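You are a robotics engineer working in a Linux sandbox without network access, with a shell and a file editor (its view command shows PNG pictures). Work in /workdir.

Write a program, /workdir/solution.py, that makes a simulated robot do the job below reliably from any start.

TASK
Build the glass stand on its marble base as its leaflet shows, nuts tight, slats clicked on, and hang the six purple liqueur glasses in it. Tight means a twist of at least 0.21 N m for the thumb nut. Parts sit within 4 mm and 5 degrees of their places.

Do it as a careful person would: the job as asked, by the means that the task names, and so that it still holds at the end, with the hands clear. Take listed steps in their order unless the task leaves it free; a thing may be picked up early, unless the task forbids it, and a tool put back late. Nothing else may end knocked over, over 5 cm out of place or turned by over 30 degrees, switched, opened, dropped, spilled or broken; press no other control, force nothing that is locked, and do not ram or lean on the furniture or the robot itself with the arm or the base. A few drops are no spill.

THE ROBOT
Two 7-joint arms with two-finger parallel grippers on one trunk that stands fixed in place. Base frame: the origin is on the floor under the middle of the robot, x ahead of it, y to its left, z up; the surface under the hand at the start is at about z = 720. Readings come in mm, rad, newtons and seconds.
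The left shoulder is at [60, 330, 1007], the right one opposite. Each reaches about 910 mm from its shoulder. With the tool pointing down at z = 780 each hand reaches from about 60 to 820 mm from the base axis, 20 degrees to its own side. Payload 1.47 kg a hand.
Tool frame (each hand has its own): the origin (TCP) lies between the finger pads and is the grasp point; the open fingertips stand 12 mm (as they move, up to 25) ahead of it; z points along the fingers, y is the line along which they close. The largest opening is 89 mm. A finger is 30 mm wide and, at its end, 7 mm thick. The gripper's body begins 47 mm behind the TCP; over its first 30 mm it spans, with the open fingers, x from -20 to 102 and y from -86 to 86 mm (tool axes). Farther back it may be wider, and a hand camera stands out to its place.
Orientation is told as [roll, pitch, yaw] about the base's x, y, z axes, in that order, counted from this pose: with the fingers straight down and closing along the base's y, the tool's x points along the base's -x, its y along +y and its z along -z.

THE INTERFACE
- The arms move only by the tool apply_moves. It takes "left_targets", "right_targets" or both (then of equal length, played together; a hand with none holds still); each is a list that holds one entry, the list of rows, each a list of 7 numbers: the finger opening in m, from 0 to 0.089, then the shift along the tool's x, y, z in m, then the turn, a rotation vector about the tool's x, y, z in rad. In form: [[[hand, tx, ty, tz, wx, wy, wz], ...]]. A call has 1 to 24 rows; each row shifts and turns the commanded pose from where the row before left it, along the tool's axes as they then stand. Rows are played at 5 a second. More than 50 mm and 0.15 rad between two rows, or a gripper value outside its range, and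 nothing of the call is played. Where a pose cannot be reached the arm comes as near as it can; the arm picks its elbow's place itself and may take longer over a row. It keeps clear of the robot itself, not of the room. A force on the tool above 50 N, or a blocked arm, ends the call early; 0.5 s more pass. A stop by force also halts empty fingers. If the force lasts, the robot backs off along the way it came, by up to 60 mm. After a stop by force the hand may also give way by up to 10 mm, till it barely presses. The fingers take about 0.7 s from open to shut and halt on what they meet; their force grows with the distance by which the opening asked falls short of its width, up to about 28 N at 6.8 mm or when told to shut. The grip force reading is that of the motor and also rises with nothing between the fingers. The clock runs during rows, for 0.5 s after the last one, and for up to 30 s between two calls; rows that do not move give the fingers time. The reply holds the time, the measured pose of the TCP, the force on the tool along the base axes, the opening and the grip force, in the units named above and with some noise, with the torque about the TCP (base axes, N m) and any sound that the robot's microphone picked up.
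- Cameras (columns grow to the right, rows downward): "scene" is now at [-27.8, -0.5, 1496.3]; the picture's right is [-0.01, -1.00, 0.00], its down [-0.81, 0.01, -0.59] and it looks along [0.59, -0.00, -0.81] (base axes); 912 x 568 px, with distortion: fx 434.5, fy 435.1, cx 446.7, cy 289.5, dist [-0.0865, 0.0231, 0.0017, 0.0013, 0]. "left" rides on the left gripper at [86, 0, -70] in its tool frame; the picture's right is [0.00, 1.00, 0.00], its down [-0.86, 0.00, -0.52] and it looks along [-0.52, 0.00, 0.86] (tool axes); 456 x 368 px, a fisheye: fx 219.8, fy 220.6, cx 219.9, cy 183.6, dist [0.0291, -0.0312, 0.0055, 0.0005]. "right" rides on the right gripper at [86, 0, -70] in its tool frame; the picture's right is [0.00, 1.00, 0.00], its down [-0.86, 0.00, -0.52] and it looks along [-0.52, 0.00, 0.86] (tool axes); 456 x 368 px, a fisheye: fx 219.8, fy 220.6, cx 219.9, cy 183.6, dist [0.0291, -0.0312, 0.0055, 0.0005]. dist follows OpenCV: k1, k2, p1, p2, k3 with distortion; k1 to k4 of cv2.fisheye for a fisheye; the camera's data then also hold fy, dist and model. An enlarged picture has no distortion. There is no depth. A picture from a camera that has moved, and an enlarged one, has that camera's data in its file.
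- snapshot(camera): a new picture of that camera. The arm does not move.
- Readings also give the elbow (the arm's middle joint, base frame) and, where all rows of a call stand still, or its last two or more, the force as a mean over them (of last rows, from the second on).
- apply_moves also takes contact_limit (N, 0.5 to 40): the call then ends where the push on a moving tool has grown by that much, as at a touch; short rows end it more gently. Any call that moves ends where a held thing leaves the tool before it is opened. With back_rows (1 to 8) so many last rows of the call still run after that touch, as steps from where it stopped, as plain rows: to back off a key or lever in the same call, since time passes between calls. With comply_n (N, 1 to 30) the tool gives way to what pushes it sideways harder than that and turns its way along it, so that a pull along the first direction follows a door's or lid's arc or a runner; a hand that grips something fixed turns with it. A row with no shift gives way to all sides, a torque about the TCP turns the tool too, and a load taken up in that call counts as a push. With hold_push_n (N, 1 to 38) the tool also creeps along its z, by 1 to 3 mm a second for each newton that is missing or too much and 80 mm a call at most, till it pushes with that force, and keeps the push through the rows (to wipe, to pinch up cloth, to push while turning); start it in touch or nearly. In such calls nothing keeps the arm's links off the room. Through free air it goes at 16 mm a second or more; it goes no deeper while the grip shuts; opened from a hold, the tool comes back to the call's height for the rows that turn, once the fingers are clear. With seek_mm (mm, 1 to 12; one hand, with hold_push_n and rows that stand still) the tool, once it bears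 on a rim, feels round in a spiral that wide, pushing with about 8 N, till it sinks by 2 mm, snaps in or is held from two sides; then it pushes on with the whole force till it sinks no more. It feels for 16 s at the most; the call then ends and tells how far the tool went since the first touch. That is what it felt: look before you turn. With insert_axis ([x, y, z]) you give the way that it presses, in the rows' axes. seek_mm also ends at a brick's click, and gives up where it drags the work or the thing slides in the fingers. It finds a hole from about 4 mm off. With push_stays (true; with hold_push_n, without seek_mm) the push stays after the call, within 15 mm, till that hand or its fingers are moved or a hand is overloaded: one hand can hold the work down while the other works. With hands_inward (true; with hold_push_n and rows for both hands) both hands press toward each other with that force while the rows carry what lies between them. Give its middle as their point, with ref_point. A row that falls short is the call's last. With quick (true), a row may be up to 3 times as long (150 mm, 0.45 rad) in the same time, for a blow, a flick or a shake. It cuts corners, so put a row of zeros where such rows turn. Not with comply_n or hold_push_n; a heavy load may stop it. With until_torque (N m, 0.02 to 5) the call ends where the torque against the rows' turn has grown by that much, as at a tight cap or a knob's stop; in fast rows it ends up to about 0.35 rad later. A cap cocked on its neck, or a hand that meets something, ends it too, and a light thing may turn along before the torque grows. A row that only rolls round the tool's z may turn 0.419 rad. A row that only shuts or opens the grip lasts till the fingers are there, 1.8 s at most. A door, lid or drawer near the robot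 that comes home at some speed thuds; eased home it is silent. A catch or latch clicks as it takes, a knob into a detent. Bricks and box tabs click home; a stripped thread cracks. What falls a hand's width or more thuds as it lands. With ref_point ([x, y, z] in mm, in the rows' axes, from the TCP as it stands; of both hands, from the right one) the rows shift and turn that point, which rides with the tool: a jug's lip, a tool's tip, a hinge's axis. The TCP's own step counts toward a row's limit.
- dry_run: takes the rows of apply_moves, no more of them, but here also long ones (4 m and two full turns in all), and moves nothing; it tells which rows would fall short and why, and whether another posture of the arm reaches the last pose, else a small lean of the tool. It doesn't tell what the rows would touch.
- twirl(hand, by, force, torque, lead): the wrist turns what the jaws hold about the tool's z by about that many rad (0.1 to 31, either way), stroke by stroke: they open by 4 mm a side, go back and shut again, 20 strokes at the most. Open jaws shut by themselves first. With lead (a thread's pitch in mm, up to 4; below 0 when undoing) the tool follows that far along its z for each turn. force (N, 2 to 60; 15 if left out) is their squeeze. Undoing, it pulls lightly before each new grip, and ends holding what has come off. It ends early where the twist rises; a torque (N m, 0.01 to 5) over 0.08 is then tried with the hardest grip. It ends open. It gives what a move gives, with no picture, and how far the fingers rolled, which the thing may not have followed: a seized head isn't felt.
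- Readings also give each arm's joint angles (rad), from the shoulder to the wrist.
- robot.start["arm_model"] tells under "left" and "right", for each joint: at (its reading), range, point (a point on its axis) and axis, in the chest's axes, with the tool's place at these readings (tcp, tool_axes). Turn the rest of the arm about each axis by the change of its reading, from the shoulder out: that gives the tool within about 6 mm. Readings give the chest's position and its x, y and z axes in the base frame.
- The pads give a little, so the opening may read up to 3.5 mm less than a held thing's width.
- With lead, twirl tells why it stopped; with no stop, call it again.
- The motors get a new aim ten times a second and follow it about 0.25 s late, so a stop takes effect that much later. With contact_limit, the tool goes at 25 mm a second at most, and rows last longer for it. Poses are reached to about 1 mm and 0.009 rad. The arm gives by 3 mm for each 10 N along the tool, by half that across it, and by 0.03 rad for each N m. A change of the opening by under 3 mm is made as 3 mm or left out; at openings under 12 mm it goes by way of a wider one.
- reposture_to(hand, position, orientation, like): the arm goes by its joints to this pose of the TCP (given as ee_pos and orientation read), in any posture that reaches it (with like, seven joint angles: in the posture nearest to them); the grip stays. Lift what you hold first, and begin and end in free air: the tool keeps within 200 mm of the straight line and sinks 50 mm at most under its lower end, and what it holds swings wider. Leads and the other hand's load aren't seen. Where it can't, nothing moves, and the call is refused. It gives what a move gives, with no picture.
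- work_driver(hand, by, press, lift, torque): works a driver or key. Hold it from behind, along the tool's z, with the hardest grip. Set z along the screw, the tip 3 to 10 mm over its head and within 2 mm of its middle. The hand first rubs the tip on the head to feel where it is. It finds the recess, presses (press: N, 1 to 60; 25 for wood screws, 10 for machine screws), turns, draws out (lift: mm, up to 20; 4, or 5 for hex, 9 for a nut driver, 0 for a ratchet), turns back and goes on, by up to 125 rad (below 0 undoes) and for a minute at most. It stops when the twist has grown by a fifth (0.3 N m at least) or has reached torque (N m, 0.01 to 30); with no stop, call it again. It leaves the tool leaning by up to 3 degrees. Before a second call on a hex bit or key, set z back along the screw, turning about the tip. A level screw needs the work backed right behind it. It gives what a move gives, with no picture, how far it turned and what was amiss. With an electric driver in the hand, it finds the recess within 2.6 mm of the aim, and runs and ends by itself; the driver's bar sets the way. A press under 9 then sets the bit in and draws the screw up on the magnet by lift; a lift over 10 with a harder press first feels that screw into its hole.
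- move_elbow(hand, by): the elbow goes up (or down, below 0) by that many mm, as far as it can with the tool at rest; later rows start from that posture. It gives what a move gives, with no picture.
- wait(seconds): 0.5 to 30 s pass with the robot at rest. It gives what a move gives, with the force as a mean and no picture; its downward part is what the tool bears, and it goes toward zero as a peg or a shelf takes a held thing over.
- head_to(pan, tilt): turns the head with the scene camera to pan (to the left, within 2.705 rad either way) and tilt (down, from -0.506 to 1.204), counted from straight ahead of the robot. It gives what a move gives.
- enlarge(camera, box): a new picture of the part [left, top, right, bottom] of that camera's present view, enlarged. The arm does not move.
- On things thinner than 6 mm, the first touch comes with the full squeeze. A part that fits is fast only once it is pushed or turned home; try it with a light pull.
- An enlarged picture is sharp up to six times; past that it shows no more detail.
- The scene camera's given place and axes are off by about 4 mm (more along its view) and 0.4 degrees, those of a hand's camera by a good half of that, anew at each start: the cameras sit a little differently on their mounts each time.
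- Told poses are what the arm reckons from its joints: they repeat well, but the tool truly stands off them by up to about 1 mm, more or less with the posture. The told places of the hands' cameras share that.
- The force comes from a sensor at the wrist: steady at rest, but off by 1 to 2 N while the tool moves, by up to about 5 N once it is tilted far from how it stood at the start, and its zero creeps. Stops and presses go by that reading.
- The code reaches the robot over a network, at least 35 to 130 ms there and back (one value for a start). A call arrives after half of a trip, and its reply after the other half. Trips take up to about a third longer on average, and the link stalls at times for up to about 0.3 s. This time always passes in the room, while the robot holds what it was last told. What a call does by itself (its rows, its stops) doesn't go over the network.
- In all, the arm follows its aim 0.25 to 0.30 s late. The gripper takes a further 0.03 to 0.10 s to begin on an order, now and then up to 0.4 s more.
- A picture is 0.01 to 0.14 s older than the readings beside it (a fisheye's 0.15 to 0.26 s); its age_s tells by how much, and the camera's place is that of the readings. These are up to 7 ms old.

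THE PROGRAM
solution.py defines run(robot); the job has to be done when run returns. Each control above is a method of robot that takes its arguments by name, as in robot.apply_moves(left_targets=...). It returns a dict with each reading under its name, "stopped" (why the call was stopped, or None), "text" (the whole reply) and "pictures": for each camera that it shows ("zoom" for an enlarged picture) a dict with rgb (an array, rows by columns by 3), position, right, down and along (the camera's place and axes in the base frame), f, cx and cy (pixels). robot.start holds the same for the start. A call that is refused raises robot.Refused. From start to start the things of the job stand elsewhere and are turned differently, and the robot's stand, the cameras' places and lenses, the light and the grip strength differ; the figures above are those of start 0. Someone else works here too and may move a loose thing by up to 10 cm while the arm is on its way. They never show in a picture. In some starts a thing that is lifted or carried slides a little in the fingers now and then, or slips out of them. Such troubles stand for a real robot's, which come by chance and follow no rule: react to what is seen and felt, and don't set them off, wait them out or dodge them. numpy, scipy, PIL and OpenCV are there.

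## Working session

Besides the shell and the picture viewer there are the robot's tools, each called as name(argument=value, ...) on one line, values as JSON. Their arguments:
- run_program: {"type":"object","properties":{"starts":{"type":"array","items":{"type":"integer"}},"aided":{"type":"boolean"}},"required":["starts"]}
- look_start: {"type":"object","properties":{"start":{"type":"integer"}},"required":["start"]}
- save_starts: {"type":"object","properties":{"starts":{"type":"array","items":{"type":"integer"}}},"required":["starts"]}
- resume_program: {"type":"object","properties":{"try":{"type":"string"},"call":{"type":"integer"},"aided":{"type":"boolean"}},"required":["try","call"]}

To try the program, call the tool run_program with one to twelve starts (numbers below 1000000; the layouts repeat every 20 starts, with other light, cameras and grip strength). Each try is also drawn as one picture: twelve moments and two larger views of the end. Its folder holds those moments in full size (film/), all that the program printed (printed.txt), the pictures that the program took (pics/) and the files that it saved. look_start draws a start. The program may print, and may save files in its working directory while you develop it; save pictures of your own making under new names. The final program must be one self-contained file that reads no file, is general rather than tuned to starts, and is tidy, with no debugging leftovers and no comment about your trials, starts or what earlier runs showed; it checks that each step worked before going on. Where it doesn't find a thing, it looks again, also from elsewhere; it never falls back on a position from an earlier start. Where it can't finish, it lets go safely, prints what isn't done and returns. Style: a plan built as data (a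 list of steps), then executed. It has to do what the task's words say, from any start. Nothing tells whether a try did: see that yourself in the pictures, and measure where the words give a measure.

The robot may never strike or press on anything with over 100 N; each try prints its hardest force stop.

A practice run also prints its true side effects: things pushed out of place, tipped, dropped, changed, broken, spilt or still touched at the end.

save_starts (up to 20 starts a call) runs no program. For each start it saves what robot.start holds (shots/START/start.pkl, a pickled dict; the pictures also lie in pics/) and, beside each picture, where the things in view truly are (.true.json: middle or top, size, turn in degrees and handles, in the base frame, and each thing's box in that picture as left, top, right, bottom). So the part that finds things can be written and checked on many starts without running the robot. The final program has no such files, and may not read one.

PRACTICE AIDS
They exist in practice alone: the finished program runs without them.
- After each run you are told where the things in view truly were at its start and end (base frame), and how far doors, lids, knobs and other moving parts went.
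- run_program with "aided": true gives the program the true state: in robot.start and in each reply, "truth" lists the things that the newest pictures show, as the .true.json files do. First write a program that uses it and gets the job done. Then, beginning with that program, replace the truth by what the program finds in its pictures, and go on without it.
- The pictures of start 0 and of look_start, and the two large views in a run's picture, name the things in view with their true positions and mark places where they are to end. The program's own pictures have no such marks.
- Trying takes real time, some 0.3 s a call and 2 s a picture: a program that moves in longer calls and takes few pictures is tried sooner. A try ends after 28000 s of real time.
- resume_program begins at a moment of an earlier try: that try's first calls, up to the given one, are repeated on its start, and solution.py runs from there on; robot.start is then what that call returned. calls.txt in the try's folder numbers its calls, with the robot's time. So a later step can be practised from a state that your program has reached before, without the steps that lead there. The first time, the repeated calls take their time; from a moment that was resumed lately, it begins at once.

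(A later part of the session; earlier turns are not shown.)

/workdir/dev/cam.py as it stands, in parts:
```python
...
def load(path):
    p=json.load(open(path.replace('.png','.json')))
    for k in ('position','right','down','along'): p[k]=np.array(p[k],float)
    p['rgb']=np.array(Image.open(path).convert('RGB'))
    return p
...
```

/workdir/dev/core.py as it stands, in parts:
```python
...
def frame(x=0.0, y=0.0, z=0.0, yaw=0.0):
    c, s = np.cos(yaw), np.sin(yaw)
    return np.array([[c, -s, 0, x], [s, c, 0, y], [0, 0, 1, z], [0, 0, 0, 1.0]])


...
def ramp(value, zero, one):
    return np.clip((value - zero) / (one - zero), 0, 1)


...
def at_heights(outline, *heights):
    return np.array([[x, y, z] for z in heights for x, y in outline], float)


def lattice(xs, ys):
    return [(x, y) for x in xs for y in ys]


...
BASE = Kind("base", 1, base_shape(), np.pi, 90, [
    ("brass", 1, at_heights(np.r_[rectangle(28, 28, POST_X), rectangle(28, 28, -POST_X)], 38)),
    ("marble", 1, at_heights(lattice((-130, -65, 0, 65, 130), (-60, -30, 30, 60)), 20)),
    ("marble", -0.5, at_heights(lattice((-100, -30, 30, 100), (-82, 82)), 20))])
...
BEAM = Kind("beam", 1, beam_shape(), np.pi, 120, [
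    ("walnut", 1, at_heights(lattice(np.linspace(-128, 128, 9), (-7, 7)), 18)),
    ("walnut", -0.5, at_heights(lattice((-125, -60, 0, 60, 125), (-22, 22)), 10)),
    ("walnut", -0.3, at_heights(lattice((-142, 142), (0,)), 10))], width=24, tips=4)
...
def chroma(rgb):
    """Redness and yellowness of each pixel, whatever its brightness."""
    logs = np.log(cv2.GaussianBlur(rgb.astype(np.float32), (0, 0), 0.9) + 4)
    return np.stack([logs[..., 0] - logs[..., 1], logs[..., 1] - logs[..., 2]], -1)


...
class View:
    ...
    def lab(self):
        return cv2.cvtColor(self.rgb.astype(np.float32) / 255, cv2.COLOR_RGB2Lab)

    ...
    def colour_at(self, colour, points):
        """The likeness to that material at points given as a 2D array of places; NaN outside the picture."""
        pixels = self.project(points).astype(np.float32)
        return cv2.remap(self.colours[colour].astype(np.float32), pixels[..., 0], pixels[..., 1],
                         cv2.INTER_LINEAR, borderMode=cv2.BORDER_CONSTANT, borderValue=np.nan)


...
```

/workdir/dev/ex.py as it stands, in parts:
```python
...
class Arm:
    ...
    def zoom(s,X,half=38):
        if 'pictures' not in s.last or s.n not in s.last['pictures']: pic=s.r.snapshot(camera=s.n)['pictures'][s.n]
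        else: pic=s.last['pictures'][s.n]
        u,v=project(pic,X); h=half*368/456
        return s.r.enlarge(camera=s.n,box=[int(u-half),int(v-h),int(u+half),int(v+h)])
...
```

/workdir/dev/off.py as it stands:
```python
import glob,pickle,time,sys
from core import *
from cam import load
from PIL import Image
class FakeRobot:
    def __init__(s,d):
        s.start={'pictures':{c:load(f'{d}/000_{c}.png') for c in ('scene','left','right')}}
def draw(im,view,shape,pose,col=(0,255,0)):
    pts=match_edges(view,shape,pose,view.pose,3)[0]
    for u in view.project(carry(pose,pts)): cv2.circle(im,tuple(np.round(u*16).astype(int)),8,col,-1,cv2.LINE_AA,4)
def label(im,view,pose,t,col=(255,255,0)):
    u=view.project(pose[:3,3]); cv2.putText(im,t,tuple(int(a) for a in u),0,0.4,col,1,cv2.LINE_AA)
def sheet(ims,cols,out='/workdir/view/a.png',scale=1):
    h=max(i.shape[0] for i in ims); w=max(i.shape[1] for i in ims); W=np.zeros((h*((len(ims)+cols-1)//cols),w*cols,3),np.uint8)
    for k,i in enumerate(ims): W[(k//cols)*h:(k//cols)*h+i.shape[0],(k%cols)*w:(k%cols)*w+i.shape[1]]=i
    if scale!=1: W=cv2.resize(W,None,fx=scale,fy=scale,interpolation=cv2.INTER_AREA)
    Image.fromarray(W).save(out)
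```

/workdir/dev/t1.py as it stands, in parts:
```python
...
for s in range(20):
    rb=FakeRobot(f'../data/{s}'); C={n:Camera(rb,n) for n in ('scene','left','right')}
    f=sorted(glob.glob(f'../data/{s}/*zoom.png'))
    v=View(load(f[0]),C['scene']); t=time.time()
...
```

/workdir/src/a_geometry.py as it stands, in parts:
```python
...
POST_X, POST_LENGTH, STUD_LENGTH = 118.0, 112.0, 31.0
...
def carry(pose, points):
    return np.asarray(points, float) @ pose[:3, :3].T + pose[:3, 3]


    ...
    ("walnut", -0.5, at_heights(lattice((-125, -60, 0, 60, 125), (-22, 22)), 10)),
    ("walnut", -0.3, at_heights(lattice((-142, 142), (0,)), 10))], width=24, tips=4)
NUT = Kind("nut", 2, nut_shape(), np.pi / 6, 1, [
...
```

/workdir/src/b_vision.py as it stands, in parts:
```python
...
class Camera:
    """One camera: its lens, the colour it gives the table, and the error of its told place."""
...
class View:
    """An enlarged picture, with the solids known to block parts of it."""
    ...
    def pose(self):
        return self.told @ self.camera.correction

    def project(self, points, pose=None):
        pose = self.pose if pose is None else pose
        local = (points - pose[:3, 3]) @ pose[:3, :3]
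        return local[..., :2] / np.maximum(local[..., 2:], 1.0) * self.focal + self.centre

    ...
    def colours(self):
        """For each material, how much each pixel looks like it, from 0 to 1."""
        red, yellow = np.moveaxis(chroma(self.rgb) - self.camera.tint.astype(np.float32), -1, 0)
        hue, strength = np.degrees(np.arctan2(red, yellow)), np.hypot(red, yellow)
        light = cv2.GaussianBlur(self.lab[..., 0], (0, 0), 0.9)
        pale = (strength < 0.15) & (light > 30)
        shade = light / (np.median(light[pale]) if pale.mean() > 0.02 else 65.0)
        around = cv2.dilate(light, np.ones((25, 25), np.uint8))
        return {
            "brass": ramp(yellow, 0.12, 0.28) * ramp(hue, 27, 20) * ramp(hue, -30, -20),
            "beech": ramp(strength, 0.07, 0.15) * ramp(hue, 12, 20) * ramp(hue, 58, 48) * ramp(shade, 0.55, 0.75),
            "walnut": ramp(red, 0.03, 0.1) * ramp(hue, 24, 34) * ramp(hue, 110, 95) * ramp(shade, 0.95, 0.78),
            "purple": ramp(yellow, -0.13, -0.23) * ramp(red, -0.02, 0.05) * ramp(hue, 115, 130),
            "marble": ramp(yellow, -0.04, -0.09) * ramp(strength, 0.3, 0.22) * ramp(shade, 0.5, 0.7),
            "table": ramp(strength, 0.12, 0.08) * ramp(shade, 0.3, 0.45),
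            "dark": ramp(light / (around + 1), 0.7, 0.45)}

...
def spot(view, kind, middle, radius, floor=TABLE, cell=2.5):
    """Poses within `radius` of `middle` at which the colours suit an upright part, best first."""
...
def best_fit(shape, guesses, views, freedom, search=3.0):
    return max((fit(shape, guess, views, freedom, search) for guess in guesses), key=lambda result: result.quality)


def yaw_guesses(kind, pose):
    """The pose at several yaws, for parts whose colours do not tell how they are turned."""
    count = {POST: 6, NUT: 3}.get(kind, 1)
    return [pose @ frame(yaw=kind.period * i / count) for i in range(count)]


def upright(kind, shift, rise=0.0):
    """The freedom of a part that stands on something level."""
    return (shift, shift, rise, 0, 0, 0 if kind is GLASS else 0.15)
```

View /workdir/view/a.png

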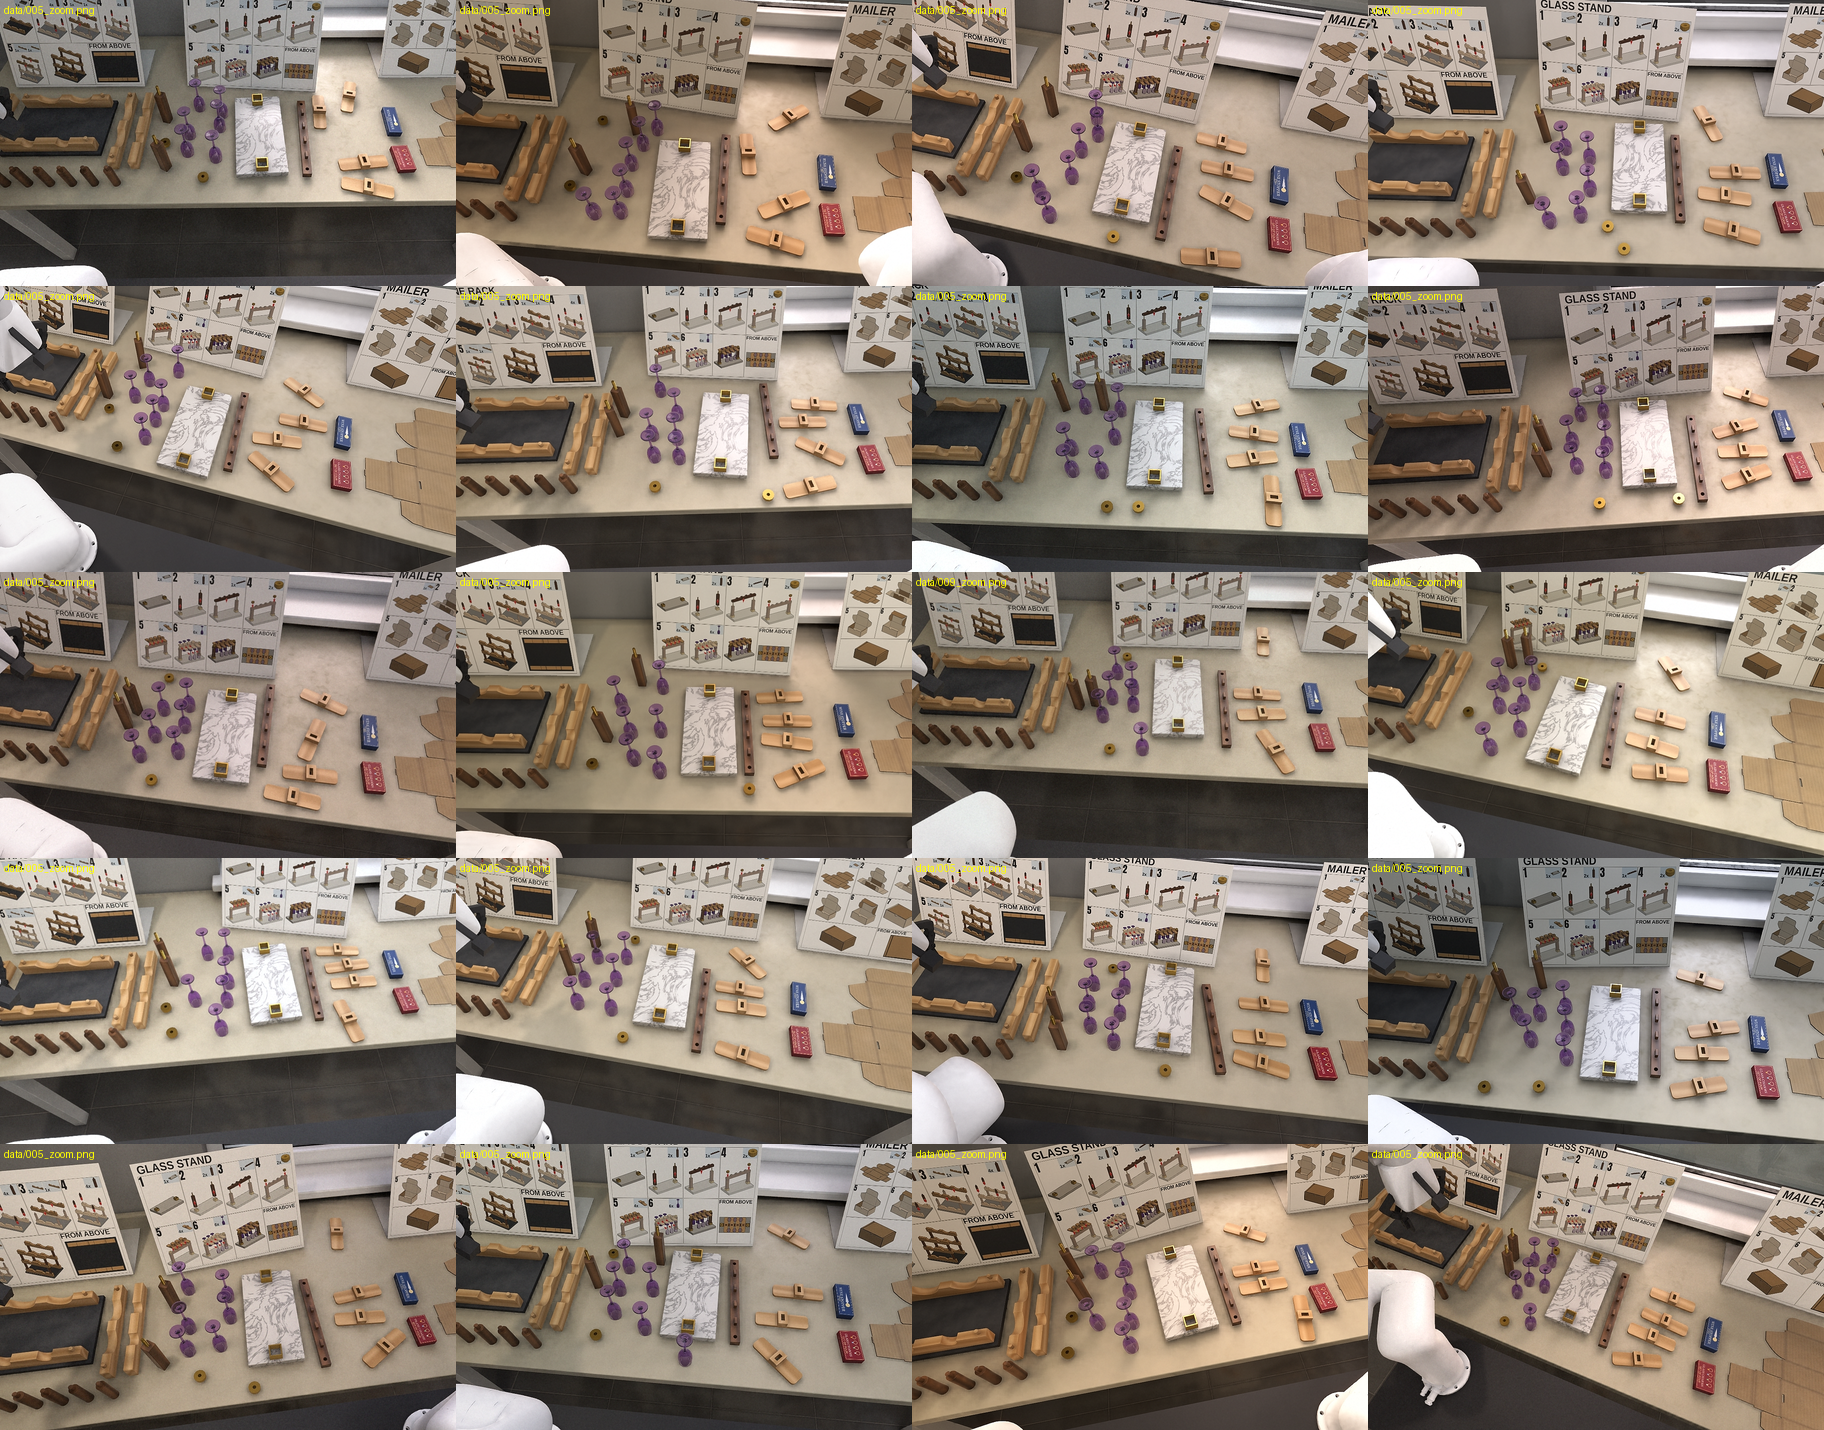

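```bash
cd /workdir/dev; cat > t2.py <<'EOF'
from off import *
np.set_printoptions(precision=2,suppress=True,linewidth=170)
ims=[]
for s in range(20):
    rb=FakeRobot(f'../data/{s}'); C={n:Camera(rb,n) for n in ('scene','left','right')}
    f=sorted(glob.glob(f'../data/{s}/*zoom.png'))
    v=View(load(f[0]),C['scene']); t=time.time()
    b=best_fit(BASE.shape,spot(v,BASE,(520,50),300,cell=4),[v],upright(BASE,5),5)
    v=View(load(f[2]),C['scene'])
    k=BEAM; out=[]
    G=spot(v,k,b.pose[:2,3],420)
    for g in G:
        r=best_fit(k.shape,yaw_guesses(k,g),[v],upright(k,4),3); out.append(r)
    print(s,[(np.round(r.pose[:2,3]-b.pose[:2,3]).tolist(),round(r.quality,2)) for r in out])
    im=v.rgb.copy()
    r=max(out,key=lambda r:r.quality); draw(im,v,k.shape,r.pose)
    u=v.project(carry(r.pose,k.shape.middle)).astype(int)
    w=(np.repeat(v.colours['walnut'][...,None],3,2)*255).astype(np.uint8)
    x0=max(0,u[0]-55)
    ims.append(np.hstack([a[:,x0:x0+110] for a in (v.rgb,im,w)])[max(0,u[1]-170):u[1]+170])
sheet(ims,5)
EOF
python t2.py
```

```text
0 [([-8.0, -126.0], 0.53), ([22.0, -126.0], 0.42), ([-53.0, -121.0], 0.46), ([163.0, -139.0], 0.36), ([-76.0, -122.0], 0.36)]
1 [([33.0, -105.0], 0.47), ([13.0, -101.0], 0.47), ([-28.0, -103.0], 0.4), ([-18.0, -106.0], 0.68), ([329.0, 204.0], 0.41)]
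2 [([-38.0, -107.0], 0.94), ([-62.0, -106.0], 0.7), ([10.0, 412.0], 0.53), ([86.0, 374.0], 0.32), ([-143.0, -103.0], 0.34)]
3 [([-37.0, -102.0], 0.72), ([-73.0, -102.0], 0.63), ([-5.0, -99.0], 0.36), ([-134.0, -98.0], 0.31), ([21.0, -102.0], 0.36)]
4 [([29.0, -110.0], 0.95), ([19.0, -107.0], 0.5), ([66.0, 383.0], 0.53), ([65.0, 328.0], 0.31), ([-15.0, -111.0], 0.69)]
5 [([46.0, -126.0], 0.43), ([2.0, -128.0], 0.4), ([30.0, -129.0], 0.47), ([-17.0, -130.0], 0.41), ([77.0, -129.0], 0.42)]
6 [([-16.0, -121.0], 0.49), ([-49.0, -125.0], 0.45), ([-40.0, -125.0], 0.42), ([-83.0, -128.0], 0.37), ([232.0, 194.0], 0.29)]
7 [([-62.0, -125.0], 0.45), ([-28.0, -124.0], 0.37), ([-97.0, -125.0], 0.4), ([-79.0, -127.0], 0.46), ([-158.0, -121.0], 0.31)]
8 [([42.0, -102.0], 0.85), ([-20.0, -95.0], 0.39), ([-53.0, -98.0], 0.3), ([52.0, 318.0], 0.42), ([84.0, 340.0], 0.43)]
9 [([-4.0, -104.0], 0.7), ([-47.0, -104.0], 0.57), ([-61.0, -103.0], 0.59), ([23.0, -104.0], 0.52), ([-108.0, -103.0], 0.31)]
10 [([-61.0, -131.0], 0.52), ([-50.0, -130.0], 0.49), ([-93.0, -130.0], 0.44), ([-82.0, -130.0], 0.5), ([34.0, 330.0], 0.38)]
11 [([52.0, 353.0], 0.37), ([269.0, 201.0], 0.35), ([330.0, 225.0], 0.33), ([75.0, 354.0], 0.34), ([245.0, 244.0], 0.37)]
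12 [([-22.0, -120.0], 0.45), ([-11.0, -120.0], 0.51), ([-56.0, -120.0], 0.43), ([-74.0, -121.0], 0.41), ([47.0, -232.0], 0.34)]
13 [([-60.0, -110.0], 0.94), ([-95.0, -108.0], 0.44), ([-34.0, -108.0], 0.39), ([-120.0, -109.0], 0.43), ([2.0, -110.0], 0.39)]
14 [([-50.0, -122.0], 0.54), ([-28.0, -119.0], 0.4), ([-102.0, -126.0], 0.64), ([-85.0, -129.0], 0.7), ([-74.0, 292.0], 0.25)]
15 [([219.0, 243.0], 0.44), ([151.0, 219.0], 0.39), ([254.0, 244.0], 0.26), ([184.0, 231.0], 0.42), ([122.0, 207.0], 0.36)]
16 [([-30.0, -111.0], 0.89), ([-70.0, -113.0], 0.43), ([-89.0, -112.0], 0.43), ([-13.0, -109.0], 0.51), ([-134.0, -115.0], 0.39)]
17 [([-10.0, -113.0], 0.46), ([-20.0, -116.0], 0.68), ([-55.0, -114.0], 0.42), ([-115.0, -118.0], 0.33), ([-87.0, -118.0], 0.45)]
18 [([-9.0, -118.0], 0.48), ([-44.0, -123.0], 0.43), ([-69.0, -123.0], 0.37), ([-102.0, -126.0], 0.32), ([37.0, -225.0], 0.24)]
19 [([-26.0, -112.0], 0.93), ([-18.0, 347.0], 0.41), ([-61.0, -113.0], 0.71), ([-29.0, 394.0], 0.44), ([-51.0, 346.0], 0.38)]
```

View /workdir/view/a.png

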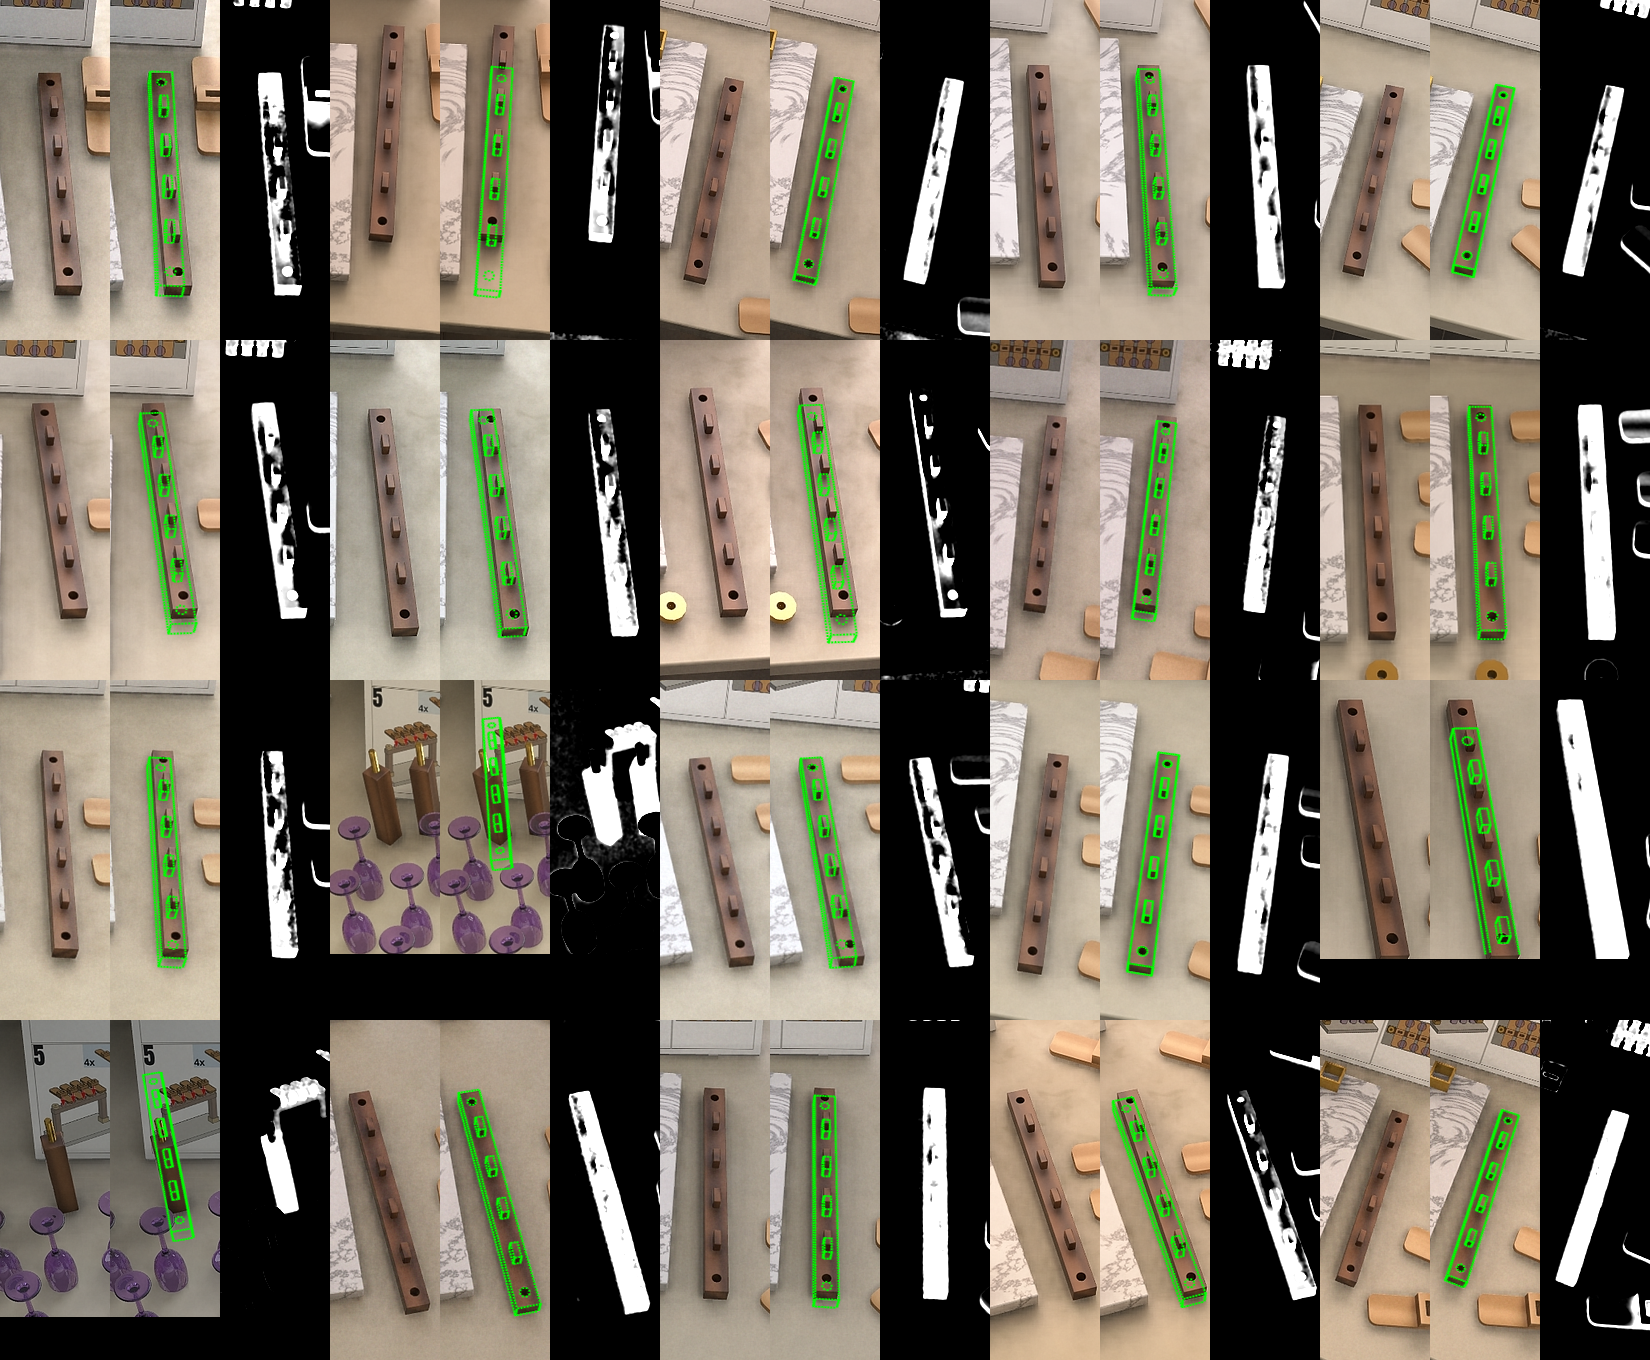

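```bash
cd /workdir/dev; cat > t3.py <<'EOF'
from off import *
np.set_printoptions(precision=2,suppress=True,linewidth=170)
import core
ims=[]
for s in range(20):
    rb=FakeRobot(f'../data/{s}'); C={n:Camera(rb,n) for n in ('scene','left','right')}
    f=sorted(glob.glob(f'../data/{s}/*zoom.png'))
    v=View(load(f[0]),C['scene']); t=time.time()
    b=best_fit(BASE.shape,spot(v,BASE,(520,50),300,cell=4),[v],upright(BASE,5),5)
    v=View(load(f[2]),C['scene'])
    G=[b.pose@frame(x,y*sg,0,a) for sg in (1,-1) for x in range(-80,70,8) for y in range(-132,-98,6) for a in (-.1,-.05,0,.05,.1,.15,-.15) if (b.pose@frame(x,y*sg))[1,3]<b.pose[1,3]]
    red, yellow = np.moveaxis(chroma(v.rgb) - v.camera.tint.astype(np.float32), -1, 0)
    v.colours['r']=ramp(red,0.05,0.15)*ramp(np.degrees(np.arctan2(red, yellow)),40,55)
    def sc(g):
        return sum(w*np.nanmean(v.colour_at('r',carry(g,p)[None])) for c,w,p in BEAM.probes)
    G.sort(key=lambda g:-sc(g))
    r=best_fit(BEAM.shape,G[:8],[v],upright(BEAM,4),4)
    hue=np.degrees(np.arctan2(red, yellow)); L=v.lab[...,0]; st=np.hypot(red,yellow); sh=L/np.median(L[(st<0.15)&(L>30)])
    u=v.project(carry(r.pose,at_heights(lattice(np.linspace(-105,105,22),(-8,8)),18))).astype(int); u=u[(u[:,1]<572)&(u[:,1]>0)]
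    print(s,round(r.quality,2),*[np.percentile(a[u[:,1],u[:,0]],[10,50,90]) for a in (hue,red,sh)])
EOF
python t3.py 2>&1 | grep -v -i warn
```

```text
0 0.92 [ 83.26 102.36 118.53] [0.09 0.12 0.16] [0.55 0.76 0.84]
1 0.93 [ 88.72 104.1  127.2 ] [0.09 0.13 0.17] [0.66 0.74 0.84]
2 0.94 [ 76.35  89.03 105.05] [0.13 0.17 0.21] [0.53 0.6  0.67]
3 0.91 [ 79.85  91.92 107.25] [0.13 0.16 0.21] [0.52 0.61 0.69]
4 0.95 [ 78.09  91.25 111.13] [0.12 0.16 0.2 ] [0.53 0.61 0.69]
5 0.93 [ 85.87 102.77 121.4 ] [0.1  0.13 0.16] [0.51 0.66 0.74]
6 0.94 [ 87.09 103.81 116.72] [0.09 0.13 0.17] [0.66 0.72 0.8 ]
7 0.95 [ 96.44 115.84 138.9 ] [0.06 0.09 0.12] [0.76 0.85 0.92]
8 0.93 [ 83.02  99.07 115.12] [0.1  0.13 0.18] [0.61 0.69 0.8 ]
9 0.71 [ 73.68  85.71 102.49] [0.16 0.2  0.24] [0.5  0.58 0.65]
10 0.94 [ 83.24 103.36 116.62] [0.09 0.12 0.15] [0.64 0.71 0.78]
11 0.95 [ 88.85 114.97 139.46] [0.07 0.1  0.16] [0.65 0.75 0.84]
12 0.94 [ 85.41 100.56 121.82] [0.11 0.14 0.17] [0.56 0.64 0.71]
13 0.94 [ 76.83  88.87 102.75] [0.14 0.17 0.21] [0.52 0.6  0.68]
14 0.92 [64.35 74.67 85.53] [0.21 0.24 0.28] [0.46 0.54 0.62]
15 0.92 [ 98.8  119.63 146.86] [0.05 0.09 0.14] [0.74 0.84 0.93]
16 0.89 [72.84 82.65 99.06] [0.18 0.22 0.26] [0.44 0.52 0.63]
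17 0.81 [71.75 83.63 93.36] [0.17 0.2  0.23] [0.47 0.55 0.63]
18 0.89 [ 86.56 102.73 126.38] [0.09 0.12 0.17] [0.63 0.73 0.82]
19 0.93 [65.54 76.07 83.01] [0.18 0.21 0.24] [0.49 0.57 0.67]
```

```bash
cd /workdir; python - <<'EOF'
import re
p='src/b_vision.py'; s=open(p).read()
s=s.replace('''            "walnut": ramp(red, 0.03, 0.1) * ramp(hue, 24, 34) * ramp(hue, 110, 95) * ramp(shade, 0.95, 0.78),
''','''            "walnut": (ramp(red, 0.025, 0.07) * ramp(hue, 24, 34) * ramp(yellow, -0.2, -0.13)
                       * ramp(shade - 0.15 * ramp(hue, 55, 80), 0.95, 0.78)),
''')
open(p,'w').write(s)
p='src/a_geometry.py'; s=open(p).read()
s=s.replace('''    ("walnut", -0.3, at_heights(lattice((-142, 142), (0,)), 10))], width=24, tips=4)''','''    ("walnut", -0.3, at_heights(lattice((-142, 142), (0,)), 10)),
    ("dark", 0.3, at_heights(lattice((-POST_X, POST_X), (0,)), 18))], width=24, tips=4)''')
open(p,'w').write(s)
EOF
cat src/*.py > dev/core.py; cd dev; python t2.py
```

```text
0 [([-8.0, -129.0], 0.92), ([-32.0, -128.0], 0.67), ([28.0, -129.0], 0.66), ([-112.0, -127.0], 0.59), ([44.0, -127.0], 0.42)]
1 [([42.0, -106.0], 0.93), ([17.0, -104.0], 0.38), ([3.0, -106.0], 0.7), ([77.0, -107.0], 0.75), ([121.0, -107.0], 0.6)]
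2 [([-38.0, -107.0], 0.94), ([-55.0, -106.0], 0.78), ([-3.0, -107.0], 0.74), ([-82.0, -106.0], 0.69), ([86.0, 374.0], 0.32)]
3 [([-30.0, -102.0], 0.91), ([-70.0, -102.0], 0.6), ([-47.0, -102.0], 0.66), ([5.0, -102.0], 0.61), ([289.0, 158.0], 0.39)]
4 [([29.0, -110.0], 0.95), ([12.0, -110.0], 0.77), ([-14.0, -111.0], 0.69), ([64.0, -110.0], 0.74), ([10.0, 373.0], 0.4)]
5 [([46.0, -133.0], 0.93), ([22.0, -133.0], 0.61), ([71.0, -132.0], 0.64), ([4.0, -133.0], 0.67), ([188.0, -136.0], 0.34)]
6 [([-15.0, -127.0], 0.94), ([-38.0, -127.0], 0.47), ([-57.0, -129.0], 0.62), ([21.0, -125.0], 0.67), ([230.0, 198.0], 0.44)]
7 [([-55.0, -132.0], 0.95), ([-72.0, -129.0], 0.5), ([-97.0, -131.0], 0.69), ([-20.0, -130.0], 0.45), ([-124.0, -129.0], 0.42)]
8 [([51.0, -103.0], 0.93), ([86.0, -103.0], 0.8), ([32.0, -99.0], 0.43), ([9.0, -102.0], 0.72), ([305.0, 177.0], 0.4)]
9 [([-4.0, -104.0], 0.7), ([-25.0, -104.0], 0.53), ([-44.0, -104.0], 0.57), ([32.0, -104.0], 0.55), ([-62.0, -103.0], 0.58)]
10 [([-50.0, -134.0], 0.94), ([-72.0, -134.0], 0.66), ([-92.0, -133.0], 0.53), ([-15.0, -134.0], 0.65), ([34.0, 327.0], 0.4)]
11 [([25.0, -119.0], 0.95), ([9.0, -119.0], 0.79), ([-17.0, -119.0], 0.71), ([61.0, -119.0], 0.74), ([156.0, 208.0], 0.41)]
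12 [([-11.0, -124.0], 0.94), ([-29.0, -124.0], 0.69), ([-52.0, -124.0], 0.66), ([23.0, -123.0], 0.68), ([327.0, -8.0], 0.37)]
13 [([-60.0, -110.0], 0.94), ([-78.0, -110.0], 0.75), ([-104.0, -111.0], 0.67), ([-25.0, -109.0], 0.73), ([8.0, 295.0], 0.39)]
14 [([-50.0, -124.0], 0.93), ([-85.0, -129.0], 0.7), ([-15.0, -120.0], 0.62), ([-39.0, 309.0], 0.34), ([36.0, -109.0], 0.29)]
15 [([23.0, -114.0], 0.91), ([-10.0, -114.0], 0.66), ([58.0, -113.0], 0.62), ([251.0, 255.0], 0.47), ([161.0, 226.0], 0.34)]
16 [([-30.0, -111.0], 0.88), ([-71.0, -114.0], 0.63), ([-1.0, -109.0], 0.62), ([-116.0, -117.0], 0.53), ([30.0, -108.0], 0.43)]
17 [([-10.0, -116.0], 0.81), ([-32.0, -116.0], 0.56), ([-53.0, -117.0], 0.57), ([25.0, -114.0], 0.64), ([1.0, 258.0], 0.4)]
18 [([-0.0, -123.0], 0.89), ([-26.0, -125.0], 0.63), ([-41.0, -126.0], 0.66), ([35.0, -120.0], 0.63), ([69.0, -118.0], 0.32)]
19 [([-26.0, -112.0], 0.93), ([-43.0, -112.0], 0.79), ([-69.0, -113.0], 0.7), ([9.0, -112.0], 0.75), ([-59.0, 398.0], 0.35)]
```

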